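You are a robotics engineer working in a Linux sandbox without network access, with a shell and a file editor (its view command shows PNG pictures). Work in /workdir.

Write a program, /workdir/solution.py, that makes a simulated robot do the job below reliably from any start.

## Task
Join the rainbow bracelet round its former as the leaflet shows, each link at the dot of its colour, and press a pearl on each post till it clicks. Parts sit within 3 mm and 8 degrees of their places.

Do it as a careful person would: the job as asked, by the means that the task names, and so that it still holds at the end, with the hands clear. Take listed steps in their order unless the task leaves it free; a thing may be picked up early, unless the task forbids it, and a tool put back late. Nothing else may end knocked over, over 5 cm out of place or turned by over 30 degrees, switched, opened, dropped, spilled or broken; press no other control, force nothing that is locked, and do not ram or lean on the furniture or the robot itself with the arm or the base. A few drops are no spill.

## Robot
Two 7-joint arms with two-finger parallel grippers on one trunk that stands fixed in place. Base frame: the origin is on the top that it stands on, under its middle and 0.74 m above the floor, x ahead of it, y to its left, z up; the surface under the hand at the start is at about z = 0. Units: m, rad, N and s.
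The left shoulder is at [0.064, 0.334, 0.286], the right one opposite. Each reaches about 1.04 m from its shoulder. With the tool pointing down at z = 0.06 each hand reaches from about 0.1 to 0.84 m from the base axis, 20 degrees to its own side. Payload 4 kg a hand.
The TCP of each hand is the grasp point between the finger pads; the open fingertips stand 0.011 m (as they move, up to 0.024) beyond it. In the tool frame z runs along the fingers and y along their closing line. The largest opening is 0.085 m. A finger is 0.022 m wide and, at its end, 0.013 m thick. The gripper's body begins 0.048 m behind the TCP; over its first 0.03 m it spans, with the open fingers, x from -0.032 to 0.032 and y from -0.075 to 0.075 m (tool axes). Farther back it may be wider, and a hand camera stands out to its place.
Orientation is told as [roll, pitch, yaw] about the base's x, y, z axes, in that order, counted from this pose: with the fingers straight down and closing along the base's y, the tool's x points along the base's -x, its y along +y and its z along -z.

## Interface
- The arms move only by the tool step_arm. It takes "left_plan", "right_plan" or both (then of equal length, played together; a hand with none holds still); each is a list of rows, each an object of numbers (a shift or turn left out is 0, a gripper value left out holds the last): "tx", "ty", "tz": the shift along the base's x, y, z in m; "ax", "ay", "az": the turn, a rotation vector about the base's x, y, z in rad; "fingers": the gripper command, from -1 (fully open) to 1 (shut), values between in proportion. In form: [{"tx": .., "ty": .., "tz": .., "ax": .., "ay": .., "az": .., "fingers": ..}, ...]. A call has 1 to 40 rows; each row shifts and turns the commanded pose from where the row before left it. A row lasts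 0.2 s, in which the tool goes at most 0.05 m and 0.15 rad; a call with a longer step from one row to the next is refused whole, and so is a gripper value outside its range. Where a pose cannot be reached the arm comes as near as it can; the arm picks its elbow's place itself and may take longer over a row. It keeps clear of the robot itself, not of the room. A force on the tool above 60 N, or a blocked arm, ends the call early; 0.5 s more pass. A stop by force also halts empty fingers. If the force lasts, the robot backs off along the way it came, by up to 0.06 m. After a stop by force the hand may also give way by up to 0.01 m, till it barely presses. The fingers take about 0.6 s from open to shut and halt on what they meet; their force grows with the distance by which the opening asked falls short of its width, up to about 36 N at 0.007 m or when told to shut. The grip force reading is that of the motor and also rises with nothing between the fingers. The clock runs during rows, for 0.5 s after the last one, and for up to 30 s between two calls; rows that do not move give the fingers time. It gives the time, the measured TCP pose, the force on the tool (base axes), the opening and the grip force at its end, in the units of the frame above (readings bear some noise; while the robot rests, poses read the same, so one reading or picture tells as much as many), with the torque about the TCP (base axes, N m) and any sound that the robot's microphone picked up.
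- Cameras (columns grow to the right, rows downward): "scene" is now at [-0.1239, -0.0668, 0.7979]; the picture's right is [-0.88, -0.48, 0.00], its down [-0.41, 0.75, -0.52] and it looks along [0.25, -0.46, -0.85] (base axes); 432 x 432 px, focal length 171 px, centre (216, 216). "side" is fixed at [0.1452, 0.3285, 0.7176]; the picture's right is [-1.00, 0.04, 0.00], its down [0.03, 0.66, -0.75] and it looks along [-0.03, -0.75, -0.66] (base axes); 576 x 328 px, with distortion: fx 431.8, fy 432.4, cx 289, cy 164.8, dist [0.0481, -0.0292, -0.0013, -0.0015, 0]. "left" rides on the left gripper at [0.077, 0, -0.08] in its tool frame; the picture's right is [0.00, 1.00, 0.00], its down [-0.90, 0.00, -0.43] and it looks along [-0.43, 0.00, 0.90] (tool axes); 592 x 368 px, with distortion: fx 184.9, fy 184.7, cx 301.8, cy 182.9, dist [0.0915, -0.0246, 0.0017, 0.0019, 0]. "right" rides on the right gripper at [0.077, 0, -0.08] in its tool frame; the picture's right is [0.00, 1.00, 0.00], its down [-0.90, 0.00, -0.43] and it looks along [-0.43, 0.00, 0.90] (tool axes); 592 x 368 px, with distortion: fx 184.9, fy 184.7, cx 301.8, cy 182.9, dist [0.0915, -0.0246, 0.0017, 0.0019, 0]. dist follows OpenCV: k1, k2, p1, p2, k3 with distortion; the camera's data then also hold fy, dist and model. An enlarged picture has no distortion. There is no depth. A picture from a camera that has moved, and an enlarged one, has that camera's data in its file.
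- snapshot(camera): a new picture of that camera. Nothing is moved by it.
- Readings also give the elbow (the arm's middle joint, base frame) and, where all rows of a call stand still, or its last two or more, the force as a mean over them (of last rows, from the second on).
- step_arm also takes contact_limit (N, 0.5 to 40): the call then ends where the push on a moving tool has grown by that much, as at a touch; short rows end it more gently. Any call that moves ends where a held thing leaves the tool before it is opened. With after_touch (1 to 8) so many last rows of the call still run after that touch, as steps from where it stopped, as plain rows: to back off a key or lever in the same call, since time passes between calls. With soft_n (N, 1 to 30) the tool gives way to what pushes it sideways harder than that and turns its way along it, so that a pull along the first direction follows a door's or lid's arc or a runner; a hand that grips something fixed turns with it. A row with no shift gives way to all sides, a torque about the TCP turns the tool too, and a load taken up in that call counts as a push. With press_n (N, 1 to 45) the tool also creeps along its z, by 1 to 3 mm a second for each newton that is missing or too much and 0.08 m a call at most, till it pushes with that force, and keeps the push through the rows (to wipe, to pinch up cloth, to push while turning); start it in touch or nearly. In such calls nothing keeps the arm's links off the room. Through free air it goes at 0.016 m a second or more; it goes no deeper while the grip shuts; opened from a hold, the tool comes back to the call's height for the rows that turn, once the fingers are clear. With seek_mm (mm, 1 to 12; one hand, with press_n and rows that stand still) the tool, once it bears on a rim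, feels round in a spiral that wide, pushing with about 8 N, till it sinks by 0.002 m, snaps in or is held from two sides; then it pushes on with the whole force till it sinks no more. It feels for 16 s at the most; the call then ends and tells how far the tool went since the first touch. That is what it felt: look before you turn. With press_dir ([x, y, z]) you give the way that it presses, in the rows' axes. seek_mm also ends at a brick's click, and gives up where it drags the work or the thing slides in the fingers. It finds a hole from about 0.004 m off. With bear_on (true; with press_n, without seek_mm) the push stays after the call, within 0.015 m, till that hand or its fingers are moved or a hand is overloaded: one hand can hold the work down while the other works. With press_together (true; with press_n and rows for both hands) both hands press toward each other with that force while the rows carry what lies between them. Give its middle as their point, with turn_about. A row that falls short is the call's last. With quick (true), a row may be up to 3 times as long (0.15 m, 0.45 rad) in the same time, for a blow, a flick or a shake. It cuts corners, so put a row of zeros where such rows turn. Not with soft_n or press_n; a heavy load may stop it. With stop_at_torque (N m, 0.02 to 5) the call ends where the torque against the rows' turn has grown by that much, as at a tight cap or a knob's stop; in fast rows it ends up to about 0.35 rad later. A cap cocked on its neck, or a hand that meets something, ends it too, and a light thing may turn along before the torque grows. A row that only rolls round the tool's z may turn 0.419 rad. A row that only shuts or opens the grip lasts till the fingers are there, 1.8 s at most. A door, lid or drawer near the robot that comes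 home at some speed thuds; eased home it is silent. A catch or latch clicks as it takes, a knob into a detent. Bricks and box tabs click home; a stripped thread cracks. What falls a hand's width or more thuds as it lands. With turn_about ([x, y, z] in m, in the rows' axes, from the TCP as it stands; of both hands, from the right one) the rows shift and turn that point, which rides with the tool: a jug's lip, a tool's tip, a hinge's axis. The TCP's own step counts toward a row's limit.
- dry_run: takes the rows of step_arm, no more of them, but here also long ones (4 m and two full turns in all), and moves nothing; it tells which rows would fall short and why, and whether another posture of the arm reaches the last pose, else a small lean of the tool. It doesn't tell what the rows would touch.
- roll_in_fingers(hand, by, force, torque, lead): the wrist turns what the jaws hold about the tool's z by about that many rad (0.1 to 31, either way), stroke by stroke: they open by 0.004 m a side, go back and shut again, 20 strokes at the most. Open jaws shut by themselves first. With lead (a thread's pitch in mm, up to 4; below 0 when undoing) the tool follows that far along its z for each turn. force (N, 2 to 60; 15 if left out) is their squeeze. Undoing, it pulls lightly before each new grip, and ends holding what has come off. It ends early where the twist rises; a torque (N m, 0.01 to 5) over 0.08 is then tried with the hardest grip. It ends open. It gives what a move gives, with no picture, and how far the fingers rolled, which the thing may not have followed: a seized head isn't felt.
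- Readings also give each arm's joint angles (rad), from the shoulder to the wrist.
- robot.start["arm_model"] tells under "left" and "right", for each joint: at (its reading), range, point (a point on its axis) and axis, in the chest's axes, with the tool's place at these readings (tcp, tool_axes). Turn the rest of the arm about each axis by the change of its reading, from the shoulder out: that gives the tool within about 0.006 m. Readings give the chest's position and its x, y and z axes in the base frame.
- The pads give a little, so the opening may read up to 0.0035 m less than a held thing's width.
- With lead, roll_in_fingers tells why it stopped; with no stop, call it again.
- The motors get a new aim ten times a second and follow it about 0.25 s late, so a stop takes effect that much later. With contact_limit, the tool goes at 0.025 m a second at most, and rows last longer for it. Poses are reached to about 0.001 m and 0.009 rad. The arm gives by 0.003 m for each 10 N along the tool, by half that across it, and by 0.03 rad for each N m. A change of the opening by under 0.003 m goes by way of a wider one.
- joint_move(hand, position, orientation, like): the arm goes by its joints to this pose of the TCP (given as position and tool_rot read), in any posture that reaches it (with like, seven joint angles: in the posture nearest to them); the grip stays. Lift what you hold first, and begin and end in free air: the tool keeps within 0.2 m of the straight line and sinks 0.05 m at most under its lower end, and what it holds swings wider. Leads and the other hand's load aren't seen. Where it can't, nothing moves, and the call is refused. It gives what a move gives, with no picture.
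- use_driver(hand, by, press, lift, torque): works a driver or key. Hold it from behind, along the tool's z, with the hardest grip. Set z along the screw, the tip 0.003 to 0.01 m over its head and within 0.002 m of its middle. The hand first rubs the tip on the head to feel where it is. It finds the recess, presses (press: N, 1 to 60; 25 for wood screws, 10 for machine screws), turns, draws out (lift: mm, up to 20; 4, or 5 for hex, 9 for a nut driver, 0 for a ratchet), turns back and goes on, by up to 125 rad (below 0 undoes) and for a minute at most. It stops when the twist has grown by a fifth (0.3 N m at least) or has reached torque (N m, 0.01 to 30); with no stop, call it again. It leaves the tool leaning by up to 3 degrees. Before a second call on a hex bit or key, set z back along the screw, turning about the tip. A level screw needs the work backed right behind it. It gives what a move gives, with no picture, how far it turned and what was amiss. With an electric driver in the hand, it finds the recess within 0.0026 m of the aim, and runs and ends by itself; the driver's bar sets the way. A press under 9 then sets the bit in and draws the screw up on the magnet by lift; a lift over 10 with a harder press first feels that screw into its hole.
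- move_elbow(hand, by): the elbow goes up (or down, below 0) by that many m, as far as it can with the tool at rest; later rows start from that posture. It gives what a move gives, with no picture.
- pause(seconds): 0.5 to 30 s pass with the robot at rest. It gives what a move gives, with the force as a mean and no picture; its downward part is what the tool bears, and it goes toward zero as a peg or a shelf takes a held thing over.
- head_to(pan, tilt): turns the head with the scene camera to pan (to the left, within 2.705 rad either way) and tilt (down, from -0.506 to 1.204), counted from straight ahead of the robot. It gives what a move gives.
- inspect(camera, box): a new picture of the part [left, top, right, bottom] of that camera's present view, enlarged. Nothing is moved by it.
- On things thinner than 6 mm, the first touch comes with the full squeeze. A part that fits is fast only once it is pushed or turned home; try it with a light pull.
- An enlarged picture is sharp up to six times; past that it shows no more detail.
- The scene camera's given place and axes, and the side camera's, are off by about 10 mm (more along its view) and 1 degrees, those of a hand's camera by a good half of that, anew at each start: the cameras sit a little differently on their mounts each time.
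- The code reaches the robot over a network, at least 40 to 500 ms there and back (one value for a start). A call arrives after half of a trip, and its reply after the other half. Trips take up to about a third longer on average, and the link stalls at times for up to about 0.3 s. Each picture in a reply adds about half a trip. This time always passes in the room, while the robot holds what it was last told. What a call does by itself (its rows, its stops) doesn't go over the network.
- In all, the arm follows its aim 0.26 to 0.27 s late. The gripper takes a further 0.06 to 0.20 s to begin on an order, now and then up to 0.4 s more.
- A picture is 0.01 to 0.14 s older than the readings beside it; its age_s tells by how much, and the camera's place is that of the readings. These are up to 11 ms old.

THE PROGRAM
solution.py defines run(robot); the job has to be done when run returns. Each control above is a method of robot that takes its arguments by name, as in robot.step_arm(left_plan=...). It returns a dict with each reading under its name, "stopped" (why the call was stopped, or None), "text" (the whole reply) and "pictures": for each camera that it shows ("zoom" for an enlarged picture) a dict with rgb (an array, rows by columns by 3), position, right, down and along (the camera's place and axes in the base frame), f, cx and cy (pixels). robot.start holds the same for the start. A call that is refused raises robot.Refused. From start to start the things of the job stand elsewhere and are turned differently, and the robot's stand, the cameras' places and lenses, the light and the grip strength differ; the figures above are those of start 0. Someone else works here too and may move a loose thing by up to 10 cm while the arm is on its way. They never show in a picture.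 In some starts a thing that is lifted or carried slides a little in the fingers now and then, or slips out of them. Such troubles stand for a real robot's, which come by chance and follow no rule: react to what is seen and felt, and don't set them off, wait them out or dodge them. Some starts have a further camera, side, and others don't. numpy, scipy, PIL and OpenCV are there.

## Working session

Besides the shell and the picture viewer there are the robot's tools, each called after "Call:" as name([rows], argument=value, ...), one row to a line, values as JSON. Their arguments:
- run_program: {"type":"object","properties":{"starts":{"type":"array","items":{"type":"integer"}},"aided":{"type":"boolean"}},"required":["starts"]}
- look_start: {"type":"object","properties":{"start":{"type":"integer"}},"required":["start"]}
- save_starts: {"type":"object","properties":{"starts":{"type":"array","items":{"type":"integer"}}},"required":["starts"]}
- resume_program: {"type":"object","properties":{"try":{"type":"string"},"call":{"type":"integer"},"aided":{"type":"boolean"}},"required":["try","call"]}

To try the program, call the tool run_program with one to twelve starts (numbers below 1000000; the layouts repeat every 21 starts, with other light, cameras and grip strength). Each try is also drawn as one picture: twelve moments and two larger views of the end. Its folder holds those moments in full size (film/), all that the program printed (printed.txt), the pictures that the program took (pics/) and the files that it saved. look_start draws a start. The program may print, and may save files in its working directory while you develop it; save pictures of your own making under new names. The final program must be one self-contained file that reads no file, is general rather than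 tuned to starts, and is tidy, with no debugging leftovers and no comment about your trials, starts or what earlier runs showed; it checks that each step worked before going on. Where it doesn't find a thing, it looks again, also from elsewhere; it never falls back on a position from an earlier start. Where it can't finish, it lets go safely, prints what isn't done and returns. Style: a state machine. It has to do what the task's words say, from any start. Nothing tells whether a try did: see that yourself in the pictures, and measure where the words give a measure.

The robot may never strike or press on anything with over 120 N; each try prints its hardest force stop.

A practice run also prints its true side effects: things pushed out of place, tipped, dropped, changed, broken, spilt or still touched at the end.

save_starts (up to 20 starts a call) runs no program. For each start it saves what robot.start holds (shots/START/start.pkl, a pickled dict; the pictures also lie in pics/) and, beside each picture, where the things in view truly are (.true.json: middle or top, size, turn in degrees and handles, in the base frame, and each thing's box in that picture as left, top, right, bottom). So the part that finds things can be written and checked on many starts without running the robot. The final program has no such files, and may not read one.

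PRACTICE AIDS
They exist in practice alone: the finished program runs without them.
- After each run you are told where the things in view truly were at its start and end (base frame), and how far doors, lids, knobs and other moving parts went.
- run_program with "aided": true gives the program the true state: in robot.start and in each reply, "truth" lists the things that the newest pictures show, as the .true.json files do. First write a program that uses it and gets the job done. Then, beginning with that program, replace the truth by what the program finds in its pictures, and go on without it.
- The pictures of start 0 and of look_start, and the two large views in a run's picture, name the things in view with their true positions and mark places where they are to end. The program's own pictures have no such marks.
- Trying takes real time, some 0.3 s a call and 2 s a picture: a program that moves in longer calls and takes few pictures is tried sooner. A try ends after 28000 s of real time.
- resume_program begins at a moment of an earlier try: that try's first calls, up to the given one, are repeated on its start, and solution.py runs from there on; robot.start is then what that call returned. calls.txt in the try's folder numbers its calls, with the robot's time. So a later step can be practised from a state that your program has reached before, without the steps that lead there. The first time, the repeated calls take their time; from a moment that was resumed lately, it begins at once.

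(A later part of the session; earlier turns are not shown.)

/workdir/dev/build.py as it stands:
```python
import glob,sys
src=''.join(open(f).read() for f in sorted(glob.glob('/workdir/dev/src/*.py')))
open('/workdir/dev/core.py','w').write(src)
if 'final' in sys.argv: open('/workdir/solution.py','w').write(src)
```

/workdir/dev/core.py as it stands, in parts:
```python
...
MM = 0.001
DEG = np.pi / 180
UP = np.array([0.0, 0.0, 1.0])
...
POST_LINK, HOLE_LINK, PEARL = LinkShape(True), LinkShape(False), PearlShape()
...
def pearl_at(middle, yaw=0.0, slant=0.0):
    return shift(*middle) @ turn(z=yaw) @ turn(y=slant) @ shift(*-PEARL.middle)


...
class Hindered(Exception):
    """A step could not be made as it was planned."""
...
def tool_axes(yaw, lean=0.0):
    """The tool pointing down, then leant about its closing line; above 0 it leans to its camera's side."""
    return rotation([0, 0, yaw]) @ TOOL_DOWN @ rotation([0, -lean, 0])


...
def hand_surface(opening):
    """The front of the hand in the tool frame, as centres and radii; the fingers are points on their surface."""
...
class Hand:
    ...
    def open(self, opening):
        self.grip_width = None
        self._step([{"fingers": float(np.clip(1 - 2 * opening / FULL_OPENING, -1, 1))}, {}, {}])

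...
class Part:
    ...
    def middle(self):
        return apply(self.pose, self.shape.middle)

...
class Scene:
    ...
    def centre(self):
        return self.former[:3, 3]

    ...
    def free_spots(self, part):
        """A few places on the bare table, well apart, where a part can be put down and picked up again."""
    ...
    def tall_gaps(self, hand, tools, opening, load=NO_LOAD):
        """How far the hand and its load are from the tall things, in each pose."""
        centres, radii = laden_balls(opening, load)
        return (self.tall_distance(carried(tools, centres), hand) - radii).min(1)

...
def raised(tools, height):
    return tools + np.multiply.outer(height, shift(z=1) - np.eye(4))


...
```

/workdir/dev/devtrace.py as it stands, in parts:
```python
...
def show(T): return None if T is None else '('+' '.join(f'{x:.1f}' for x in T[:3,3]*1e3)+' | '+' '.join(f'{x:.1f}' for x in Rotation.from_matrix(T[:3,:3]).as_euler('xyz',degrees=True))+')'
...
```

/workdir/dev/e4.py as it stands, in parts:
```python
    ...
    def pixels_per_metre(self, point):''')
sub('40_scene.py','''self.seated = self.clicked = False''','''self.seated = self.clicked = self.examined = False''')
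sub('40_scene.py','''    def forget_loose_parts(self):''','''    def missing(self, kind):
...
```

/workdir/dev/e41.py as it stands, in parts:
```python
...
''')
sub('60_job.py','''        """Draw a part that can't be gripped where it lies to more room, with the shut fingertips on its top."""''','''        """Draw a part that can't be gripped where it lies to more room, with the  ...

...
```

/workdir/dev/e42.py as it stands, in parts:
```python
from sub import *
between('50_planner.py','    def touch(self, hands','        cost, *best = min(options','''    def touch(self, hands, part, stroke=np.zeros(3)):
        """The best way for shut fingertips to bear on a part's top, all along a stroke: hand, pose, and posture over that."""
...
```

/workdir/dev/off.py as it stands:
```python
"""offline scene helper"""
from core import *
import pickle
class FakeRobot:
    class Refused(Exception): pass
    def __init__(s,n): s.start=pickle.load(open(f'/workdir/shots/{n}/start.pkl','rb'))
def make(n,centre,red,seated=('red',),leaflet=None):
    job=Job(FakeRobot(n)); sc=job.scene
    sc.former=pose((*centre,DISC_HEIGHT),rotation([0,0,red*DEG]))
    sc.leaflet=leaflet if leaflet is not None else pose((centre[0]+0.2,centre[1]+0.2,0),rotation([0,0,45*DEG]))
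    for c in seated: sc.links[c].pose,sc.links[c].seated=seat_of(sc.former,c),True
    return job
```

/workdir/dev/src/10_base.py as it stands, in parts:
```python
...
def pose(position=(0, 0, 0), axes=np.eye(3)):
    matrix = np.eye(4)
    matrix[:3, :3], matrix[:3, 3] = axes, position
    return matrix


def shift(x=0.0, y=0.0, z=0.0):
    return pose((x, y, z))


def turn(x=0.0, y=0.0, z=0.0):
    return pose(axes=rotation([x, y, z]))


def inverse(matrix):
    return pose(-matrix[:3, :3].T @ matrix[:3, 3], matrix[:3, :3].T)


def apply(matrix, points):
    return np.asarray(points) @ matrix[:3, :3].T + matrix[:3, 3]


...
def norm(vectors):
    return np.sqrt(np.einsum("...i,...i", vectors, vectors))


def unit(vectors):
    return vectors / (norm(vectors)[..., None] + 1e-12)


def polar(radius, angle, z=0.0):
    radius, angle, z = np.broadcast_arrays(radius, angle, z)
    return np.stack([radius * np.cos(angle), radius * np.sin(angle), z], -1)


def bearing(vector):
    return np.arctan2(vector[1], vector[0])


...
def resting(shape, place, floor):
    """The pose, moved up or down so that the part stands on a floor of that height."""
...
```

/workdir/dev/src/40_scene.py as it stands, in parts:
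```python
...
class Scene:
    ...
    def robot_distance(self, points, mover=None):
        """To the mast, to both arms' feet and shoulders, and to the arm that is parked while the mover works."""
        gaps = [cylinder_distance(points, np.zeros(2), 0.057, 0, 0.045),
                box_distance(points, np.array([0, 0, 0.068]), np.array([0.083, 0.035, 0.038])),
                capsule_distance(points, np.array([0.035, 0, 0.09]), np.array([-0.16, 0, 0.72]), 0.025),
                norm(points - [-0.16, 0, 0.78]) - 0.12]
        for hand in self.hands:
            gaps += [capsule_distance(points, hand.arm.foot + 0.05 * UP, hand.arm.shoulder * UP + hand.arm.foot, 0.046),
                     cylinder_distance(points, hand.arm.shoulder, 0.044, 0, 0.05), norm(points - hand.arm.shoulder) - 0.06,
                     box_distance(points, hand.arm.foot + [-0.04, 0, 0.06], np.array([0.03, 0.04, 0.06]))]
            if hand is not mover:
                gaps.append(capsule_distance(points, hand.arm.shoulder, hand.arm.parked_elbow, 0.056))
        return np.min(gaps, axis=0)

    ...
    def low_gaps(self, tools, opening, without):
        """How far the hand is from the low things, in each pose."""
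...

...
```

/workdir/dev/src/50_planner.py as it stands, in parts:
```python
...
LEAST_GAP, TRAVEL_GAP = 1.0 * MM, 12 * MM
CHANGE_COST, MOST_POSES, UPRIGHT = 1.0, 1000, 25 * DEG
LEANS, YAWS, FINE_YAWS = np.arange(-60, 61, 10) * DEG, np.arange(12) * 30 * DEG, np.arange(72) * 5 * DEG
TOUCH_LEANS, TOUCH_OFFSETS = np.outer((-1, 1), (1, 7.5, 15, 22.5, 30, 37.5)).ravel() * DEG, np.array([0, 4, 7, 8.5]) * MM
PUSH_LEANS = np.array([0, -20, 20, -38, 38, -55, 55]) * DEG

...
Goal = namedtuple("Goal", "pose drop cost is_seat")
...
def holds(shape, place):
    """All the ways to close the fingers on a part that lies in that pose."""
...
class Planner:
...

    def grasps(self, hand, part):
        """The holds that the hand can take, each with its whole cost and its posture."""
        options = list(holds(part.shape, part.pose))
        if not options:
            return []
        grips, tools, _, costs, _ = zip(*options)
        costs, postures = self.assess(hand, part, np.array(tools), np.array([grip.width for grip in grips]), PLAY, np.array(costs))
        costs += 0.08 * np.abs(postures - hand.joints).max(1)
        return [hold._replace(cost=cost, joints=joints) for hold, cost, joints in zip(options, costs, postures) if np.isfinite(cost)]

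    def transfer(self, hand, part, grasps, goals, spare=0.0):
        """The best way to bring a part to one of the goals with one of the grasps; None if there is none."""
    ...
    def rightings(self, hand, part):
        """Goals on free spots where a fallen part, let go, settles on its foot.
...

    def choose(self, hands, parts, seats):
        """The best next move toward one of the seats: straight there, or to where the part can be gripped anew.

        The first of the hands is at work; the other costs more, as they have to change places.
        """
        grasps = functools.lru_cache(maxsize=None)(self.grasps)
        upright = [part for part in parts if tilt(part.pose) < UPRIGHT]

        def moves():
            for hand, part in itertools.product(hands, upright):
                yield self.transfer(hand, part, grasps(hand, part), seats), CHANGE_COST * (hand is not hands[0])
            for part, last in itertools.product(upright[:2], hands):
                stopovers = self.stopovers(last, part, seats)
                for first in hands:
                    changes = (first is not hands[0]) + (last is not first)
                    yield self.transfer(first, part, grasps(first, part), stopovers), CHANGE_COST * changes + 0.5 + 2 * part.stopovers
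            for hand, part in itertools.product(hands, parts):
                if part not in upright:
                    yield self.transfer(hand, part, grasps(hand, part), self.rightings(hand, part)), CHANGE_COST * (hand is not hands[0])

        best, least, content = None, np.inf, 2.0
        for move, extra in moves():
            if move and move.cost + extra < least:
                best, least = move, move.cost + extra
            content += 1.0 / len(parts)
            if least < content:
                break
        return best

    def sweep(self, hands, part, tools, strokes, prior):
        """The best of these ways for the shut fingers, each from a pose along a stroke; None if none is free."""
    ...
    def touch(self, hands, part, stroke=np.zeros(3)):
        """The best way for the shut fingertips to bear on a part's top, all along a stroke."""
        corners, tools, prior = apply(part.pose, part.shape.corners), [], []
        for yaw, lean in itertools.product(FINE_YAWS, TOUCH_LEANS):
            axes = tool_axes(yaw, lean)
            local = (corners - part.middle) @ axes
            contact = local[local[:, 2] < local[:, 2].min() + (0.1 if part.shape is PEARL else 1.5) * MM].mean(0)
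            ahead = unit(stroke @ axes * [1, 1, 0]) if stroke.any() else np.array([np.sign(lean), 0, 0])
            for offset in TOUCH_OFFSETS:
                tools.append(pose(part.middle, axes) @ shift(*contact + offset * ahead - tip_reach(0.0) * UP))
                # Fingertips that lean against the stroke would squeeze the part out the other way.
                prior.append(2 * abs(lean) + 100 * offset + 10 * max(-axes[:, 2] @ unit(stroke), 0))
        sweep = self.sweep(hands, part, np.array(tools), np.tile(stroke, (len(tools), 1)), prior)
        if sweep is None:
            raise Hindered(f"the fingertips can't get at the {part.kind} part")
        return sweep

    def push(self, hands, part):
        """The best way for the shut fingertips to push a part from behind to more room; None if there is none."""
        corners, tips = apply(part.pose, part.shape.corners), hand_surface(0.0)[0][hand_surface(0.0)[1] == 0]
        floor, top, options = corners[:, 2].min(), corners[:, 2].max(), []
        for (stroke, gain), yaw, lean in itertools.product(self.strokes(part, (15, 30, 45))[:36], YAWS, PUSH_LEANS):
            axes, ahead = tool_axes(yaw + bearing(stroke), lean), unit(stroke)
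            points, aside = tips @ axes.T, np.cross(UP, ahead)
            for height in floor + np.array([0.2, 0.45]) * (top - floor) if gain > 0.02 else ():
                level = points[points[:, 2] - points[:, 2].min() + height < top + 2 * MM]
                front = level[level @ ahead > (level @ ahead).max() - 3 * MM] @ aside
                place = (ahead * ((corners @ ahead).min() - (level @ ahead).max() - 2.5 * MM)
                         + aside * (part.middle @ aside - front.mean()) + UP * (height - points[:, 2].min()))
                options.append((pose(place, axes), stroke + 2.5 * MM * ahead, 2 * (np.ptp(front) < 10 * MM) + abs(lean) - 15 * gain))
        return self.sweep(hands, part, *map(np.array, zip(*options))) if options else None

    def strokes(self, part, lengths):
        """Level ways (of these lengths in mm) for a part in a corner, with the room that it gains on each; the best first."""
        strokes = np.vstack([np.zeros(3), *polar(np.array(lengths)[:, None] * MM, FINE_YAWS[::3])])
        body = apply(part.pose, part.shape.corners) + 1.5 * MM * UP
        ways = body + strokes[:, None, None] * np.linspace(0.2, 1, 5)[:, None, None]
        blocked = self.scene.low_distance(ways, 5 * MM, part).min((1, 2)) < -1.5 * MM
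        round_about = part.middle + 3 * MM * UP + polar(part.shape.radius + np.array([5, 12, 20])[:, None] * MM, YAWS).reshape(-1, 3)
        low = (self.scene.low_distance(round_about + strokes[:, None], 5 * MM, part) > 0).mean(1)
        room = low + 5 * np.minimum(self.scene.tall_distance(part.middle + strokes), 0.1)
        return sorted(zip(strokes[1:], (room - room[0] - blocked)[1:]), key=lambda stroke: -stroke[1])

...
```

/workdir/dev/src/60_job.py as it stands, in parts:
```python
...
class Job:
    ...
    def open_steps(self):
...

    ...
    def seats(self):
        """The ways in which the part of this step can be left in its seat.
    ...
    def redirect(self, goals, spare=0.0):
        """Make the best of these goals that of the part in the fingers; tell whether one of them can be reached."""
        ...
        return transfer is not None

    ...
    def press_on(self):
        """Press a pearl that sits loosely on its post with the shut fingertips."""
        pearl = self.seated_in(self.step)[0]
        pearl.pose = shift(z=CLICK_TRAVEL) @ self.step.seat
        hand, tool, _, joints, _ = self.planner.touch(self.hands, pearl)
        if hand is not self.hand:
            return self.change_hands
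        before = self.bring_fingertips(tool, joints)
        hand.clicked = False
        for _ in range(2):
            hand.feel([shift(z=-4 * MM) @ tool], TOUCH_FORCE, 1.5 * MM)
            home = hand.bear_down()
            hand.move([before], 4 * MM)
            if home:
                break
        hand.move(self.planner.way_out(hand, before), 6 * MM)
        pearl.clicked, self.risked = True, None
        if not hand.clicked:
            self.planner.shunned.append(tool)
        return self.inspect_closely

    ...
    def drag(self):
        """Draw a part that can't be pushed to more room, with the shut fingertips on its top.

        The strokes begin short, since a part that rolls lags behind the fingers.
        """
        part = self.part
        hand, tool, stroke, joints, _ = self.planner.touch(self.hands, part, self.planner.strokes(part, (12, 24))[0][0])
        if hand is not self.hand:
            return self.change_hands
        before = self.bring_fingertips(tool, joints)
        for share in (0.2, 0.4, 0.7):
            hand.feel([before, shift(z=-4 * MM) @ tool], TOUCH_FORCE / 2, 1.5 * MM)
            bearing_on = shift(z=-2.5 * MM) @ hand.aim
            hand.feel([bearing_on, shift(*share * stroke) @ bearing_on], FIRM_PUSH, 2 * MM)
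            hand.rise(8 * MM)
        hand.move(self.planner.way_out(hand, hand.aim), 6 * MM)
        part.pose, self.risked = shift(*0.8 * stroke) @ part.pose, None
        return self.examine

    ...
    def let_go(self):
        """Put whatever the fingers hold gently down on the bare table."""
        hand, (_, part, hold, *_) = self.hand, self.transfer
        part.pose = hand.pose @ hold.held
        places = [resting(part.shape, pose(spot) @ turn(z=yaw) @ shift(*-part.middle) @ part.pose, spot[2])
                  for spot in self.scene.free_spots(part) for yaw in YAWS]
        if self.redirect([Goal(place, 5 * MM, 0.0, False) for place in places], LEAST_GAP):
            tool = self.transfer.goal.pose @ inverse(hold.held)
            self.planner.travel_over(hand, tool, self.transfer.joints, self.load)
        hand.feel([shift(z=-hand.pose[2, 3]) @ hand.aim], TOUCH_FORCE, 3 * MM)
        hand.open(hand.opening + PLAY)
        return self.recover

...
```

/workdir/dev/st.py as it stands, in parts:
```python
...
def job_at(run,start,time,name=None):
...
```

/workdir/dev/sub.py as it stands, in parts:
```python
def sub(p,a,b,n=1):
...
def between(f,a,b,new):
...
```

```bash
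cd /workdir && cat dev/src/55_lookout.py
```

```text
# ---------------------------------------------------------------- looking

def pearl_stands(view, fit):
    """Whether the fit of an upright pearl is beyond doubt, and no hole shows on its top."""
    return fit.score > STANDING_FIT and hole_evidence([view], pearl_at(apply(fit.pose, PEARL.middle), 0.0, np.pi)) < 0.05


def mismatch(part, place):
    """How far the part's joints, or a pearl's foot, lie from where that pose would have them: aside and above."""
    points = np.zeros((1, 3)) if part.shape is PEARL else part.shape.joints
    offsets = apply(part.pose, points) - apply(place, points)
    return norm(offsets[:, :2]).max(), offsets[:, 2].max()


class Lookout:
    """Takes pictures and keeps the scene up to date with them."""

    def __init__(self, robot, scene, planner):
        self.robot, self.scene, self.planner = robot, scene, planner

    def head_view(self):
        return View(self.robot.snapshot(camera="scene")["pictures"]["scene"])

    def scan_for_former(self):
        """Roughly where the former stands; the head turns till it sees it."""
        place = spot_former(self.head_view())
        for pan, tilt_down in itertools.product((0.0, -1.1, 1.1, -2.2, 2.2), (1.05, 0.6)):
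            if place is None:
                self.robot.head_to(pan=pan, tilt=tilt_down)
                place = spot_former(self.head_view())
        return place

    def views_round(self, hand, target, distances, radius, slant=0.0, taken=()):
        """Bring the camera to one viewpoint after another, each turned unlike the poses taken before."""
        taken = list(taken)
        for distance in distances:
            way = self.planner.way_to_look(hand, target, distance, radius, slant, taken)
            if way:
                self.planner.travel(hand, way)
                taken.append(hand.pose)
                yield distance

    def calibrate(self, hand, centre):
        """Measure how the hand's camera sits, and the former's pose as that camera tells it; None if that fails."""
        scene, sightings, overviews, centre = self.scene, [], [self.head_view()], centre.copy()
        for distance in self.views_round(hand, centre, (0.4, 0.19, 0.19, 0.19, 0.4, 0.22, 0.4, 0.25), 0.06):
            view = hand.look(centre, 0.16 if sightings else 0.22)
            found = find_former(view)
            if found:
                former = found[0]
                sightings.append((view, found[1]))
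                centre[:] = former[:3, 3]
            if distance > 0.3:
                overviews.append(hand.look())
            if scene.leaflet is None and sightings:
                scene.leaflet = find_leaflet(overviews, centre)
            if len(sightings) >= 4 and distance > 0.3:
                hand.mount, former, misfit = calibrate(sightings, former)
                if misfit < 0.7:
                    for view in overviews[1:]:
                        view.remount(hand.mount)
                    if not any(other.calibrated for other in scene.hands):
                        scene.leaflet = find_leaflet(overviews, centre)
                    hand.calibrated = True
                    return former
        return None

    def search(self, hand, wanted):
        """Look for all parts whose places aren't known, ever farther afield; tell whether one of those wanted is found."""
        scene = self.scene
        rounds = [(scene.centre, (0.4, 0.4, 0.4), 2), (scene.centre, (0.3, 0.4, 0.3), 12)]
        rounds += [(scene.centre + polar(0.22, angle), (0.3, 0.3), 8) for angle in np.arange(6) * 60 * DEG]
        for number, (target, distances, spare_spots) in enumerate(rounds):
            doubtful, examined = [], []
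            for _ in self.views_round(hand, target, distances, 0.15):
                doubtful += self.survey(hand, spare_spots)
                if len(scene.known_parts) + sum(score > STANDING_FIT for score, _, _ in doubtful) >= len(scene.parts):
                    break
            for _, kind, point in sorted(doubtful, key=lambda sighting: -sighting[0]):
                if scene.missing(kind) and len(examined) < 6 and all(norm(point - other) > 12 * MM for other in examined):
                    examined.append(point)
                    self.examine(hand, scene.missing(kind)[0], point)
            if len(scene.known_parts) == len(scene.parts) or (number and any(part.pose is not None for part in wanted)):
                return True
        return False

    def spots(self, hand, view, kind):
        """Where a picture shows what may be a part of that kind, apart from those that are known."""
        scene = self.scene
        known = np.array([part.middle for part in scene.known_parts if part.kind == kind] + list(dot_places(scene.former)))
        return [point for point in (spot_pearls(view) if kind == "pearl" else spot_links(view, kind))
                if norm(point - scene.centre) < 0.6 and scene.in_sight(view.eye, point, hand)
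                and (scene.leaflet is None or scene.leaflet_distance(point) > 0)
                and view.off_sight(known if kind != "pearl" else known[:-6], point).min(initial=1) > 6 * MM
                and not any(hides(point[None], view.eye)[0] for hides in view.screens)]

    def survey(self, hand, spare_spots):
        """Note the bare table and the parts that stand in sight; return what may be a fallen part: score, kind, place."""
        scene, view, doubtful = self.scene, hand.look(), []
        self.note_bare_table(view)
        for kind in (*RING_COLOURS, "pearl"):
            count = len(scene.missing(kind))
            for point in self.spots(hand, view, kind)[:count + spare_spots] if count else ():
                if scene.missing(kind):
                    fit, standing = self.identify(hand.look(point, 0.09), kind, point)
                    if standing:
                        part = scene.missing(kind)[0]
                        part.pose, part.examined = fit.pose, False
                    elif fit.score > LINK_FIT:
                        doubtful.append((fit.score, kind, apply(fit.pose, shape_of(kind).middle)))
        return doubtful

    def note_bare_table(self, view):
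        scene, steps, table = self.scene, np.arange(-0.3, 0.301, 0.02), table_mask(view, self.scene.centre)
        spots = np.array([(x, y, 0) for x in steps for y in steps]) + (*scene.centre[:2], scene.table)
        round_about = np.vstack([polar(radius, np.arange(12) * 30 * DEG) for radius in (0.01, 0.03, 0.05)])
        bare = View.sample(table, view.project(spots[:, None] + round_about)).mean(1) > 0.97
        scene.bare_table = np.vstack([scene.bare_table, spots[bare]])

    def identify(self, view, kind, point):
        """The fit of a part that is seen near a point, and whether it plainly stands upright: on the table, a pearl on the felt."""
        scene = self.scene
        aside = norm((point - scene.centre)[:2]) > DISC_RADIUS + 0.01
        if kind == "pearl":
            white, ground = (View.sample(view.hsv[..., 2], view.project(centre + polar(radius, YAWS)))
                             for centre, radius in ((point, 4 * MM), (point * [1, 1, 0], 14 * MM)))
            on_felt = aside and np.median(ground) < 0.55 * np.median(white)
            floor = scene.table + (FELT_HEIGHT * on_felt if aside else DISC_HEIGHT)
            fit = fit_shape([view], kind, pearl_at(view.on_plane(view.project(point), floor + PEARL.middle[2])), ON_LEVEL_GROUND)
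            return fit, on_felt and pearl_stands(view, fit)
        guesses = link_guesses(view, kind, point, scene.table + DISC_HEIGHT * (not aside))
        upright = best_fit(fit_shape([view], kind, guess, ON_LEVEL_GROUND) for guess in guesses[:2])
        if upright.score > SURE_FIT:
            return upright, aside
        return best_fit(fit_shape([view], kind, guess, ANYHOW) for guess in guesses), False

    def examine(self, hand, part, point):
        """Find out from above and from two sides how a part lies near a point; if it isn't there, its place is unknown."""
        scene, part.pose, part.examined = self.scene, None, True
        views = [hand.look(point, 0.08) for _ in self.views_round(hand, point, (0.2,), 0.02)]
        spots = self.spots(hand, views[0], part.kind)[:6] if views else []
        if not spots:
            return
        pixel = views[0].project(min(spots, key=lambda spot: views[0].off_sight(point, spot)))
        line = np.array([views[0].on_plane(pixel, scene.table + z) for z in np.arange(5, 45) * MM])
        point = line[np.abs(line[:, 2] - point[2]).argmin()]
        views += [hand.look(point, 0.08) for _ in self.views_round(hand, point, (0.2, 0.2), 0.02, 42 * DEG, [hand.pose])]
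        misses = [np.min([np.full(len(line), 6 * MM)] + [view.off_sight(line, spot) for spot in self.spots(hand, view, part.kind)[:8]], 0)
                  for view in views[1:]]
        middle = line[(sum(misses) + 0.02 * norm(line - point)).argmin()]
        if part.shape is PEARL:
            fit = fit_pearl(views, middle, scene.known_parts)
        else:
            on_former = norm((middle - scene.centre)[:2]) < DISC_RADIUS + 0.01
            floors = scene.table + np.array([0, DISC_HEIGHT, DISC_HEIGHT + BOSS_HEIGHT] if on_former else [0, FELT_HEIGHT])
            fit = fit_link(views, part.kind, middle, floors, scene.known_parts)
        if fit.score > (PEARL_FIT if part.shape is PEARL else CLOSE_FIT) and scene.has_room(part.shape, fit.pose):
            part.pose = fit.pose

    def find_again(self, hand, part):
        """The part's pose, as seen from right over it; None if it no longer lies there as it did."""
        view = hand.look(part.middle, 0.07)
        others = [other for other in self.scene.known_parts if other is not part]
        freedom = (3, 3, 0.3, 0.4, 0.4, 0.1) if part.shape is PEARL else ON_LEVEL_GROUND
        fit = fit_shape([view], part.kind, part.pose, freedom, WIDEST_SEARCH, others)
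        if part.examined:
            found = fit.score > (LINK_FIT if part.shape is PEARL else CLOSE_FIT)
        else:
            found = pearl_stands(view, fit) if part.shape is PEARL else fit.score > LINK_FIT
        return fit.pose if found else None

    def find_in_fingers(self, hand, part, held):
        """The part's pose in the tool frame; None if it isn't seen there."""
        middle = apply(held, part.shape.middle)
        view = hand.look(apply(hand.pose, middle), 0.06)
        start, axes = view.tool @ held, view.tool[:3, :3]
        if part.shape is PEARL:
            # Neither its turn nor its distance from the camera shows in its round outline.
            sight = unit(apply(view.tool, middle) - view.eye)
            across = unit(np.cross(axes[:, 1], sight))
            fit = fit_shape([view], part.kind, start, ACROSS_SIGHT, WIDEST_SEARCH, axes=np.c_[across, np.cross(sight, across), sight])
        else:
            fit = twisted = fit_shape([view], part.kind, start, IN_FINGERS, NARROW_SEARCH, axes=axes)
            for _ in range(2):
                twisted = fit_shape([view], part.kind, twisted.pose, TWISTED, WIDE_SEARCH[1:], axes=axes)
            fit = twisted if twisted.score > fit.score + 0.005 else fit
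            if fit.score < 0.72:
                slides = [shift(*middle + (x * MM, 0, z * MM)) @ turn(y=angle * DEG) @ shift(*-middle) @ held
                          for x, z, angle in itertools.product((0, -3, 3), (0, 3), (0, -14, 14))]
                slid = best_fit(fit_shape([view], part.kind, view.tool @ slide, SLID, axes=axes) for slide in slides)
                fit = slid if slid.score > fit.score + 0.06 else fit
        return inverse(view.tool) @ fit.pose if fit.score > CLOSE_FIT else None

    def measure_seated(self, views, parts, freedom):
        """Bring the poses of parts in the bracelet up to date; return those that aren't seen there.

        What the links have in common of their heights over their seats is the camera's error, and is taken off.
        """
        scene, unseen = self.scene, []
        for part in parts:
            others = [other for other in scene.known_parts if other is not part and other.seated]
            fit = fit_shape(views, part.kind, scene.seat(part), freedom, WIDE_SEARCH[1:], others)
            if fit.score > (SEATED_PEARL_FIT if part.shape is PEARL else SEATED_FIT):
                part.pose = fit.pose
            else:
                unseen.append(part)
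        seen = [part for part in parts if part not in unseen]
        error = np.median([0.0] + [mismatch(part, scene.seat(part))[1] for part in seen if part.shape is not PEARL])
        for part in seen:
            part.pose = shift(z=-error) @ part.pose
        return unseen
```

```bash
cd /workdir/dev && cat sub.py && cat ex5.py && python3 - <<'EOF'
from sub import *
between('50_planner.py','    def push(self, hands, part):','    def strokes(self','''    def push(self, hands, part):
        """The best way for the shut fingertips to push a part from behind to more room; None if there is none."""
        corners, tips = apply(part.pose, part.shape.corners), hand_surface(0.0)[0][hand_surface(0.0)[1] == 0]
        floor, top, options = corners[:, 2].min(), corners[:, 2].max(), []
        for (stroke, gain), yaw, lean in itertools.product(self.strokes(part, (18, 40)), YAWS, PUSH_LEANS):
            axes, ahead = tool_axes(yaw + bearing(stroke), lean), unit(stroke)
            points, aside = tips @ axes.T, np.cross(UP, ahead)
            for height in floor + np.array([0.2, 0.45]) * (top - floor) if gain > 0.02 else ():
                level = points[points[:, 2] - points[:, 2].min() + height < top + 2 * MM]
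                front = level[level @ ahead > (level @ ahead).max() - 3 * MM] @ aside
                place = (ahead * ((corners @ ahead).min() - (level @ ahead).max() - 2.5 * MM)
                         + aside * (part.middle @ aside - front.mean()) + UP * (height - points[:, 2].min()))
                options += [(pose(place + offset * aside, axes), stroke + 2.5 * MM * ahead,
                             2 * (np.ptp(front) < 10 * MM) + 150 * abs(offset) + abs(lean) - 15 * gain)
                            for offset in PUSH_OFFSETS if abs(offset) < np.ptp(front) / 2 + part.shape.radius - 8 * MM]
        if not options:
            return None
        tools, strokes, prior = map(np.array, zip(*options))
        free = self.scene.low_gaps(tools, 0.0, part) > 0
        return self.sweep(hands, part, tools[free], strokes[free], prior[free]) if free.any() else None

''')
sub('50_planner.py','PUSH_LEANS = np.array([0, -20, 20, -38, 38, -55, 55]) * DEG','PUSH_LEANS, PUSH_OFFSETS = np.array([0, -20, 20, -38, 38, -55, 55]) * DEG, np.array([0, -5, 5, -9, 9, -14, 14]) * MM')
sub('40_scene.py','hand.arm.shoulder, 0.044, 0, 0.05)','hand.arm.shoulder, 0.039, 0, 0.05)')
EOF
python3 build.py && python3 t53.py
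```

```text
def sub(p,a,b,n=1):
    p='/workdir/dev/src/'+p if not p.endswith('devtrace.py') else '/workdir/dev/'+p
    s=open(p).read(); assert s.count(a)>=1,(p,a); open(p,'w').write(s.replace(a,b) if n==0 else s.replace(a,b,n))
def between(f,a,b,new):
    p='/workdir/dev/src/'+f; s=open(p).read(); i=s.index(a); j=s.index(b,i) if b else len(s); open(p,'w').write(s[:i]+new+s[j:])
"""practice experiment: the fingers open in mid-carry for some parts, once each"""
import sys,os; sys.path.insert(0,'/workdir/dev')
import core, devtrace
from core import *
def run(robot,links=0.4,pearls=0.4,limit=2500):
    rng=np.random.default_rng(int(os.getcwd().split('start')[-1])+int(os.getcwd().split('/')[-1][:3])*1000); done=set(); carry=Job.carry
    def dropping(s):
        h,(_,part,hold,goal,joints,_)=s.hand,s.transfer
        if id(part) in done or not goal.is_seat: return carry(s)
        done.add(id(part))
        if rng.random()>(pearls if part.kind=='pearl' else links): return carry(s)
        P=s.planner; over=P.roomy(h,P.hover(h,shift(z=goal.drop)@goal.pose@inverse(hold.held),s.load),h.opening,s.load); way=P.route(h,h.arm.follow(over[None],joints[None])[0][0],s.load)
        way=[h.joints]+way; k=rng.integers(1,len(way)); u=rng.uniform(.05,1)
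        P.travel(h,way[1:k]+[way[k-1]+u*(way[k]-way[k-1])],s.load); w=h.grip_width
        d=polar(rng.uniform(0,.012),rng.uniform(0,6.3)); print('dropping',part.kind,np.round(apply(h.pose@hold.held,part.shape.middle)*1e3))
        h._step([dict(tx=d[0],ty=d[1],fingers=1-2*(w+.012)/FULL_OPENING),dict(tx=d[0],ty=d[1]),dict(tx=d[0],ty=d[1]),{},{},{'fingers':1.0},{},{}]); h.aim=h.pose
        raise Hindered('forced drop')
    dropping.__name__='carry'; Job.carry=dropping
    devtrace.run(robot,limit=limit)
[ 103. -368.    9.] grasps [0, 0] none 7.7s
[ 103. -364.    8.] grasps [0, 0] none 8.7s
[ 103. -356.    8.] grasps [0, 0] right (154.5 -355.7 29.3 | 180.0 38.0 -30.0) [-18. -10.   0.] cost 12.0 11.4s
[ 101. -348.    9.] grasps [0, 0] none 13.9s
[ 100. -348.    8.] grasps [0, 0] none 10.4s
[ 120. -296.   23.] grasps [0, 0] left (149.7 -321.4 42.5 | 180.0 -38.0 -120.0) [-10.  18.   0.] cost 9.9 4.6s
None
[ 107. -360.    7.] grasps [0, 0] none 2.2s
[  60. -282.    7.] grasps [0, 0] none 1.5s
[  20. -290.    7.] grasps [0, 0] none 3.1s
[ 155. -246.   25.] grasps [0, 0] none 0.9s
[ 204. -269.   19.] grasps [0, 0] left (206.9 -292.9 42.6 | 180.0 0.0 165.0) [11. 41.  0.] cost -0.5 3.7s
[ 120. -304.   19.] grasps [0, 0] none 3.4s
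[  93. -307.    7.] grasps [0, 0] none 2.9s
[ 50. -40.   7.] grasps [0, 0] none 3.0s
```

```bash
cd /workdir/dev && cat > t54.py <<'EOF'
from st import *
job=job_at('035',63,1206.8,'drag'); p=job.part; sc=job.scene; P=job.planner
def sweep(hands,part,tools,strokes,prior):
    print(' options',len(tools))
    for hand in hands:
        g=[]
        for sh in (0,.5,1):
            m=tools.copy(); m[:,:3,3]+=sh*strokes
            g.append([sc.tall_gaps(hand,m,0.),sc.tall_gaps(hand,raised(m,.05),0.),sc.low_gaps(m,0.,part)])
        g=np.array(g); print(' ',hand.side,'best tall at start',np.round(g[0,0].max()*1e3,1),'raised',np.round(g[0,:2].min(0).max()*1e3,1),'all',np.round(g[:,:2].min((0,1)).max()*1e3,1))
        k=g[0,0].argmax(); print('   ',show(tools[k]),np.round(strokes[k]*1e3),np.round(g[:,:,k]*1e3,1).tolist())
P.sweep=sweep
for xy,z in (((.06+.047,-.36),0),((.06,-.33+.048),0),((.155,-.269+.023),.0183),((.155-.035,-.269-.035),.0123),((.155-.062,-.269-.038),0)):
    p.pose=resting(PEARL,pose((*xy,0))@turn(z=1)@turn(y=85*DEG)@shift(*-PEARL.middle),z); print(np.round(p.middle*1e3), [(np.round(s[:2]*1e3).tolist(),round(float(g),2)) for s,g in P.strokes(p,(18,40))[:30:5]]); P.push(job.hands,p)
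EOF
python3 t54.py
```

```text
[ 107. -360.    7.] [([35.0, -20.0], 0.19), ([40.0, 0.0], 0.14), ([17.0, -5.0], 0.09), ([-0.0, -18.0], 0.06), ([39.0, 10.0], 0.02), ([-17.0, -5.0], -0.05)]
 options 5341
  left best tall at start 2.9 raised -5.1 all -10.0
    (134.7 -357.4 28.6 | 180.0 38.0 -45.0) [-30. -30.   0.] [[2.9, -5.5, 2.7], [-2.4, -11.6, 2.7], [-2.5, -11.7, 2.7]]
  right best tall at start 2.9 raised -5.1 all -10.0
    (134.7 -357.4 28.6 | 180.0 38.0 -45.0) [-30. -30.   0.] [[2.9, -5.5, 2.7], [-2.4, -11.6, 2.7], [-2.5, -11.7, 2.7]]
[  60. -282.    7.] [([0.0, 40.0], 0.2), ([-35.0, 20.0], 0.11), ([-39.0, 10.0], 0.06), ([-18.0, 0.0], 0.01), ([13.0, 13.0], -0.04), ([-0.0, -18.0], -0.08)]
 options 3230
  left best tall at start -19.3 raised -24.2 all -24.2
    (72.1 -281.4 31.9 | 180.0 38.0 135.0) [-14.  14.   0.] [[-19.3, -24.4, 0.7], [-14.3, -19.3, 4.9], [-8.5, -12.7, 6.1]]
  right best tall at start -19.3 raised -24.2 all -24.2
    (72.1 -281.4 31.9 | 180.0 38.0 135.0) [-14.  14.   0.] [[-19.3, -24.4, 0.7], [-14.3, -19.3, 4.9], [-8.5, -12.7, 6.1]]
[ 155. -246.   25.] [([-0.0, -18.0], 0.16), ([17.0, -5.0], 0.05), ([10.0, -39.0], -0.07), ([10.0, 39.0], -0.69), ([35.0, 20.0], -0.74), ([9.0, 16.0], -0.83)]
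[ 120. -304.   19.] [([20.0, -35.0], 0.28), ([-35.0, 20.0], 0.17), ([-9.0, -16.0], 0.13), ([-17.0, -5.0], 0.12), ([-18.0, 0.0], 0.1), ([-17.0, 5.0], 0.06)]
 options 1216
  left best tall at start 2.7 raised 0.0 all -10.0
    (143.9 -328.1 40.9 | 180.0 38.0 -15.0) [-30.  30.   0.] [[2.7, -0.3, 2.8], [-8.4, -12.2, -3.1], [-13.2, -16.7, -2.6]]
  right best tall at start 2.7 raised 0.0 all -10.0
    (143.9 -328.1 40.9 | 180.0 38.0 -15.0) [-30.  30.   0.] [[2.7, -0.3, 2.8], [-8.4, -12.2, -3.1], [-13.2, -16.7, -2.6]]
[  93. -307.    7.] [([-28.0, 28.0], 0.36), ([-39.0, 10.0], 0.3), ([-20.0, -35.0], 0.29), ([-13.0, -13.0], 0.27), ([-0.0, -18.0], 0.19), ([-9.0, 16.0], 0.08)]
 options 1142
  left best tall at start -18.4 raised -23.1 all -30.9
    (77.1 -279.2 28.6 | 180.0 38.0 75.0) [ 14. -14.   0.] [[-18.4, -23.4, 1.3], [-23.1, -28.8, -4.0], [-25.0, -32.3, -8.9]]
  right best tall at start -18.4 raised -23.1 all -30.9
    (77.1 -279.2 28.6 | 180.0 38.0 75.0) [ 14. -14.   0.] [[-18.4, -23.4, 1.3], [-23.1, -28.8, -4.0], [-25.0, -32.3, -8.9]]
```

```bash
cd /workdir/dev && python3 - <<'EOF'
from sub import *
sub('50_planner.py','''    def grasps(self, hand, part):
        """The holds that the hand can take, each with its whole cost and its posture."""
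        options = list(holds(part.shape, part.pose))
        if not options:
            return []
''','''    def grasps(self, hand, part, as_ball=False):
        """The holds that the hand can take, each with its whole cost and its posture. A pearl can be taken as a ball."""
        options = list(holds(part.shape, pearl_at(part.middle) if as_ball else part.pose))
        if as_ball:
            options = [hold._replace(held=inverse(hold.tool) @ part.pose) for hold in options]
        if not options:
            return []
''')
sub('50_planner.py','''    def choose(self, hands, parts, seats):''','''    def clearings(self, part):
        """Goals on free spots for a part just as it lies or hangs."""
        return [Goal(resting(part.shape, pose(spot) @ turn(z=yaw) @ shift(*-part.middle) @ part.pose, spot[2]), 5 * MM, 0.0, False)
                for spot in self.scene.free_spots(part) for yaw in YAWS]

    def choose(self, hands, parts, seats):''')
sub('50_planner.py','''            for hand, part in itertools.product(hands, parts):
                if part not in upright:
                    yield self.transfer(hand, part, grasps(hand, part), self.rightings(hand, part)), CHANGE_COST * (hand is not hands[0])
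''','''            for hand, part in itertools.product(hands, parts):
                change = CHANGE_COST * (hand is not hands[0])
                if part not in upright:
                    yield self.transfer(hand, part, grasps(hand, part), self.rightings(hand, part)), change
                if part not in upright and part.shape is PEARL and not grasps(hand, part):
                    yield self.transfer(hand, part, grasps(hand, part, True), self.clearings(part)), change + 12
''')
sub('60_job.py','''        places = [resting(part.shape, pose(spot) @ turn(z=yaw) @ shift(*-part.middle) @ part.pose, spot[2])
                  for spot in self.scene.free_spots(part) for yaw in YAWS]
        if self.redirect([Goal(place, 5 * MM, 0.0, False) for place in places], LEAST_GAP):''','''        if self.redirect(self.planner.clearings(part), LEAST_GAP):''')
EOF
python3 build.py && cat > t55.py <<'EOF'
from st import *
import time,sys
job=job_at('035',63,1206.8,'drag'); p=job.part; sc=job.scene; P=job.planner; job.step=job.open_steps()[0]
C=sc.centre[:2]; F=np.array([.06,-.33])
cases=[((*(F+polar(r,a*DEG)[:2]),),0) for r in (.05,.056,.064,.075) for a in (-60,-25,80,120)]
cases+=[((*(C+polar(r,a*DEG)[:2]),),.0123) for r in (.049,.058) for a in (0,150,185,215,250)]+[((*(C+polar(r,a*DEG)[:2]),),.0183) for r in (.012,.023) for a in (30,120,210)]
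for xy,z in cases[int(sys.argv[1])::2]:
    p.pose=resting(PEARL,pose((*xy,0))@turn(z=1)@turn(y=85*DEG)@shift(*-PEARL.middle),z); t=time.time()
    tr=P.choose(job.hands,[p],job.seats()); out=f'move {tr.hand.side} {tr.cost:.1f} drop {tr.goal.drop}' if tr else None
    if not out:
        r=P.push(job.hands,p); out=r and f'push {r.hand.side} {np.round(r.stroke*1e3)} {r.cost:.1f}'
    if not out:
        try: r=P.touch(job.hands,p,P.strokes(p,(12,24))[0][0]); out=f'drag {r.hand.side} {show(r.tool)} {np.round(r.stroke*1e3)} {r.cost:.1f}'
        except Hindered: out='NONE'
    print(np.round(p.middle*1e3),f'foot {norm(p.middle[:2]-F)*1e3:.0f} ring {norm(p.middle[:2]-C)*1e3:.0f}',out,f'{time.time()-t:.0f}s',flush=True)
EOF
(python3 t55.py 0 > /tmp/a0 &  python3 t55.py 1 > /tmp/a1; wait); paste -d'\n' /tmp/a0 /tmp/a1
```

```text
[  85. -373.    7.] foot 50 ring 126 NONE 7s
[ 105. -351.    7.] foot 50 ring 97 NONE 5s
[  69. -281.    7.] foot 50 ring 88 NONE 5s
[  35. -287.    7.] foot 50 ring 122 NONE 5s
[  88. -378.    7.] foot 56 ring 129 NONE 8s
[ 111. -354.    7.] foot 56 ring 96 NONE 6s
[  70. -275.    7.] foot 56 ring 87 drag left (77.7 -256.7 32.4 | 180.0 30.0 40.0) [-6. 23.  0.] 8.7 5s
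[  32. -282.    7.] foot 56 ring 125 drag left (31.4 -261.4 31.9 | 180.0 22.5 95.0) [ 0. 24.  0.] 9.0 6s
[  92. -385.    7.] foot 64 ring 133 drag right (89.6 -409.4 28.6 | -180.0 37.5 -110.0) [ 12. -21.   0.] 16.2 7s
[ 118. -357.    7.] foot 64 ring 96 drag left (137.7 -360.8 32.3 | 180.0 22.5 5.0) [ 21. -12.   0.] 8.1 6s
[  71. -267.    7.] foot 64 ring 85 drag left (83.7 -252.8 32.5 | 180.0 30.0 25.0) [-6. 23.  0.] 5.9 7s
[  28. -275.    7.] foot 64 ring 128 drag left (27.4 -255.9 32.5 | 180.0 22.5 95.0) [ 0. 24.  0.] 7.5 7s
[  98. -395.    7.] foot 75 ring 139 move right 2.8 drop 0.005 3s
[ 128. -362.    7.] foot 75 ring 97 move right 3.1 drop 0.005 2s
[  73. -256.    7.] foot 75 ring 84 push left [-14. -14.   0.] 3.0 7s
[  23. -265.    7.] foot 75 ring 134 push left [41. 11.  0.] 5.7 6s
[ 205. -269.   19.] foot 157 ring 49 move left 2.7 drop 0.005 3s
[ 114. -244.   19.] foot 101 ring 49 push left [21. 37.  0.] -0.6 6s
[ 107. -273.   19.] foot 74 ring 49 drag left (102.5 -251.1 42.1 | 180.0 -37.5 -100.0) [-21.  12.   0.] 7.4 8s
[ 116. -297.   19.] foot 65 ring 49 NONE 6s
[ 139. -315.   19.] foot 81 ring 49 drag left (153.6 -325.1 45.9 | 180.0 22.5 -10.0) [  6. -23.   0.] 6.3 7s
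[ 214. -269.   19.] foot 166 ring 58 move left 0.5 drop 0.005 4s
[ 106. -240.   19.] foot 101 ring 58 move left 3.2 drop 0.005 2s
[  98. -274.   19.] foot 68 ring 58 drag left (103.4 -259.7 47.9 | 180.0 22.5 30.0) [-12.  21.   0.] 5.2 7s
[ 109. -302.   19.] foot 56 ring 58 NONE 7s
[ 136. -323.   19.] foot 76 ring 58 push left [-20.   0.   0.] 4.2 5s
[ 166. -263.   25.] foot 126 ring 12 move left 3.4 drop 0.005 3s
[ 150. -258.   25.] foot 115 ring 12 move left 4.4 drop 0.005 2s
[ 146. -275.   25.] foot 102 ring 12 move left 3.5 drop 0.005 2s
[ 176. -257.   25.] foot 137 ring 23 drag left (172.1 -258.7 56.8 | 180.0 7.5 30.0) [-21. -12.   0.] 3.9 7s
[ 145. -249.   25.] foot 117 ring 23 drag left (160.0 -251.8 52.9 | 180.0 22.5 20.0) [ 12. -21.   0.] 4.7 8s
[ 136. -280.   25.] foot 91 ring 23 drag left (147.0 -273.5 54.6 | 180.0 7.5 25.0) [21. 12.  0.] 5.1 7s
```

```bash
cd /workdir/dev && python3 - <<'EOF'
from sub import *
sub('50_planner.py','''        """The best way for the shut fingertips to bear on a part's top, all along a stroke."""''','''        """The best way for the shut fingertips to bear on a part's top, all along a stroke; None if there is none."""''')
sub('50_planner.py','''        sweep = self.sweep(hands, part, np.array(tools), np.tile(stroke, (len(tools), 1)), prior)
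        if sweep is None:
            raise Hindered(f"the fingertips can't get at the {part.kind} part")
        return sweep
''','''        return self.sweep(hands, part, np.array(tools), np.tile(stroke, (len(tools), 1)), prior)

    def drag(self, hands, part):
        """The best way for the shut fingertips to draw a part by its top to more room; None if there is none."""
        strokes = [stroke for stroke, gain in self.strokes(part, (12, 24))[:15:3] if gain > 0]
        return next(filter(None, (self.touch(hands, part, stroke) for stroke in strokes)), None)
''')
sub('60_job.py','''        hand, tool, _, joints, _ = self.planner.touch(self.hands, pearl)
        if hand is not self.hand:''','''        sweep = self.planner.touch(self.hands, pearl)
        if sweep is None:
            raise Hindered("the fingertips can't get at the pearl")
        hand, tool, _, joints, _ = sweep
        if hand is not self.hand:''')
sub('60_job.py','''        part = self.part
        hand, tool, stroke, joints, _ = self.planner.touch(self.hands, part, self.planner.strokes(part, (12, 24))[0][0])
''','''        part, sweep = self.part, self.planner.drag(self.hands, self.part)
        if sweep is None:
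            raise Hindered(f"the fingers can't get at the {part.kind} part")
        hand, tool, stroke, joints, _ = sweep
''')
s=open('ex5.py').read()
s=s.replace("k=rng.integers(1,len(way)); u=rng.uniform(.05,1)","k=rng.integers(1,len(way)); u=rng.uniform(.05,1); late=rng.random()<near\n        if late: k,u=len(way)-1,rng.uniform(.9,1)").replace("limit=2500)","limit=2500,near=0.4)").replace("rng.uniform(0,.012)","rng.uniform(0,.004 if late else .012)")
open('ex5.py','w').write(s)
EOF
python3 build.py; cat devtrace.py | head -70; cat brief2.sh; cat > ../solution.py <<'EOF'
import sys; sys.path.insert(0,'/workdir/dev')
import ex5
def run(robot): ex5.run(robot,links=0.35,pearls=0.3,limit=2000,near=0.6)
EOF
```

```text
"""Development wrapper: runs core.run with logging into log.txt / data.pkl (not part of the final program)."""
import sys,time,pickle,traceback,functools,warnings
warnings.filterwarnings('ignore','Gimbal')
sys.path.insert(0,'/workdir/dev')
import core
from core import *
def show(T): return None if T is None else '('+' '.join(f'{x:.1f}' for x in T[:3,3]*1e3)+' | '+' '.join(f'{x:.1f}' for x in Rotation.from_matrix(T[:3,:3]).as_euler('xyz',degrees=True))+')'
class Cut(BaseException): pass
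def run(robot,hook=None,limit=1500):
    LOG=open('log.txt','w'); D=dict(views=[],fits=[],moves=[]); J=[None]; calls=[0]
    def now(): return J[0].hands[0].readings['time'] if J[0] else 0
    def log(*a): print(f'{now():6.1f} c{calls[0]}',*a,file=LOG,flush=True)
    class R:
        Refused=robot.Refused; start=robot.start
        def __getattr__(s,n):
            def f(**k):
                calls[0]+=1
                if now()>limit: raise Cut
                t0=now(); q0=n=='joint_move' and np.array(J[0].hands[0].readings[k['hand']+'_joint angles'])
                try: r=getattr(robot,n)(**k)
                except robot.Refused as e:
                    log('  REFUSED',n,str(e)[:150])
                    if n=='joint_move':
                        h=[x for x in J[0].hands if x.side==k['hand']][0]; G=h.arm.forward(np.array([k['like']]))[0][0]
                        log('     from',np.round(h.joints,3).tolist(),'to',np.round(k['like'],3).tolist(),'open',h.opening,show(h.pose),show(G))
                        S=[h.aim]+interpolate(h.aim,G,0.03,0.1); rows=[dict(zip(('tx','ty','tz','ax','ay','az'),np.concatenate(difference(a,b)).tolist())) for a,b in zip(S,S[1:])][:40]
                        try: log('     dry',len(rows),robot.dry_run(**{h.side+'_plan':rows})['text'][:700].replace('\n',' / '))
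                        except Exception as e2: log('dry failed',e2)
                    raise
                if n=='joint_move':
                    q1=np.array(r[k['hand']+'_joint angles']); D['moves'].append((t0,r['time'],q0,np.array(k['like']),q1))
                    if np.abs(q1-k['like']).max()>.15: log('    STRAYED',np.round(k['like'],2),np.round(q1-k['like'],2))
                h=[l for l in r['text'].splitlines() if l.startswith('heard')]
                if h or (r.get('stopped') and 'as much as was asked' not in r['stopped']): log('    <',n,'stopped:',str(r.get('stopped'))[:160] if 'as much as' not in str(r.get('stopped')) else '',*h)
                return r
            return f
    D['states']=[]
    def snap(s,n):
        sc=s.scene; t=s.transfer
        D['states'].append(dict(name=n,time=now(),call=calls[0],side=s.hand.side,former=sc.former,leaflet=sc.leaflet,felt=sc.felt,parts=[(p.kind,p.pose,p.seated,p.clicked) for p in sc.parts],bare=sc.bare_table if n in('choose','replan') else None,
            part=s.part and sc.parts.index(s.part),step=s.step and tuple(s.step),joints={h.side:h.joints for h in s.hands},opening={h.side:h.opening for h in s.hands},shunned=list(s.planner.shunned),
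            transfer=t and dict(grip=t.part.shape.grips.index(t.hold.grip),tool=t.hold.tool,held=t.hold.held,goal=tuple(t.goal),joints=t.joints)))
    def wrap(cls,name,after):
        f=getattr(cls,name)
        @functools.wraps(f)
        def g(*a,**k):
            t=time.process_time(); r=f(*a,**k); after(r,time.process_time()-t,*a,**k); return r
        setattr(cls,name,g)
    for n in 'get_ready take_over change_hands choose search approach pick carry align set_down release inspect inspect_closely recover let_go check_all press_on replan examine drag push'.split():
        if not hasattr(Job,n): continue
        def mk(n,f):
            @functools.wraps(f)
            def g(s):
                J[0]=s; log(n.upper(),s.hand.side[0],s.step.name if s.step else ''); snap(s,n)
                if hook: hook(s,n,log)
                try: return f(s)
                except Hindered as e: log('  !! Hindered',e); raise
            return g
        setattr(Job,n,mk(n,getattr(Job,n)))
    def looked(v,dt,h,point=None,span=0):
        v.id=len(D['views']); D['views'].append(dict(png=cv2.imencode('.png',v.rgb)[1],told=v.told,focal=v.focal,centre=v.centre,dist=v.distortion,opening=h.opening,tool=v.tool,mount=h.mount,side=h.side,truth=h.readings.get('truth'),call=calls[0],time=now()))
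    wrap(Hand,'look',looked)
    def fitted(r,dt,views,kind,start,freedom,spreads=None,others=(),axes=np.eye(3)):
        D['fits'].append(dict(views=[v.id for v in views],kind=kind,start=start,freedom=freedom,pose=r.pose,score=r.score,others=[(o.kind,o.pose) for o in others],by=sys._getframe(2).f_code.co_name))
    wrap(core,'fit_shape',fitted)
    def lastfits(n0): return ' '.join(f"{f['score']:.2f}" for f in D['fits'][n0:][:8])
    mark=[0]
    wrap(Planner,'sweep',lambda r,dt,*a: log('  sweep',*(['none'] if r is None else [r.hand.side,show(r.tool),np.round(r.stroke*1e3),f'cost {r.cost:.1f}']),f'{dt:.1f}s'))
    def truth(h,pt):
        T=[t for t in h.readings.get('truth') or [] if norm(np.array(t['centre'])-pt)<.03 and t['name'] in('pearl cap','bracelet link')]
#!/bin/bash
# usage: brief2.sh NNN -> per start: the lines about fallen parts
for d in /workdir/runs/$1_start${3:-*}; do echo "== $(basename $d) $(tail -1 $d/log.txt | cut -c1-16) | $(tail -1 $d/printed.txt | cut -c1-80)"; grep -E "REFUSED|!!|LET_GO|REPLAN|Traceback|Error|no plan|none|again None|  examine|STAGE|DRAG|PUSH|sweep|PRESS_ON|bore|heard: [^s]" $d/log.txt | sed -E 's/ c[0-9]+ +/ /; s/\(([-0-9.]+ [-0-9.]+ [-0-9.]+) \|[^)]*\)/(\1)/; s/ v[0-9]+ +/ /' | cut -c1-150 | head -${2:-30}; done
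```

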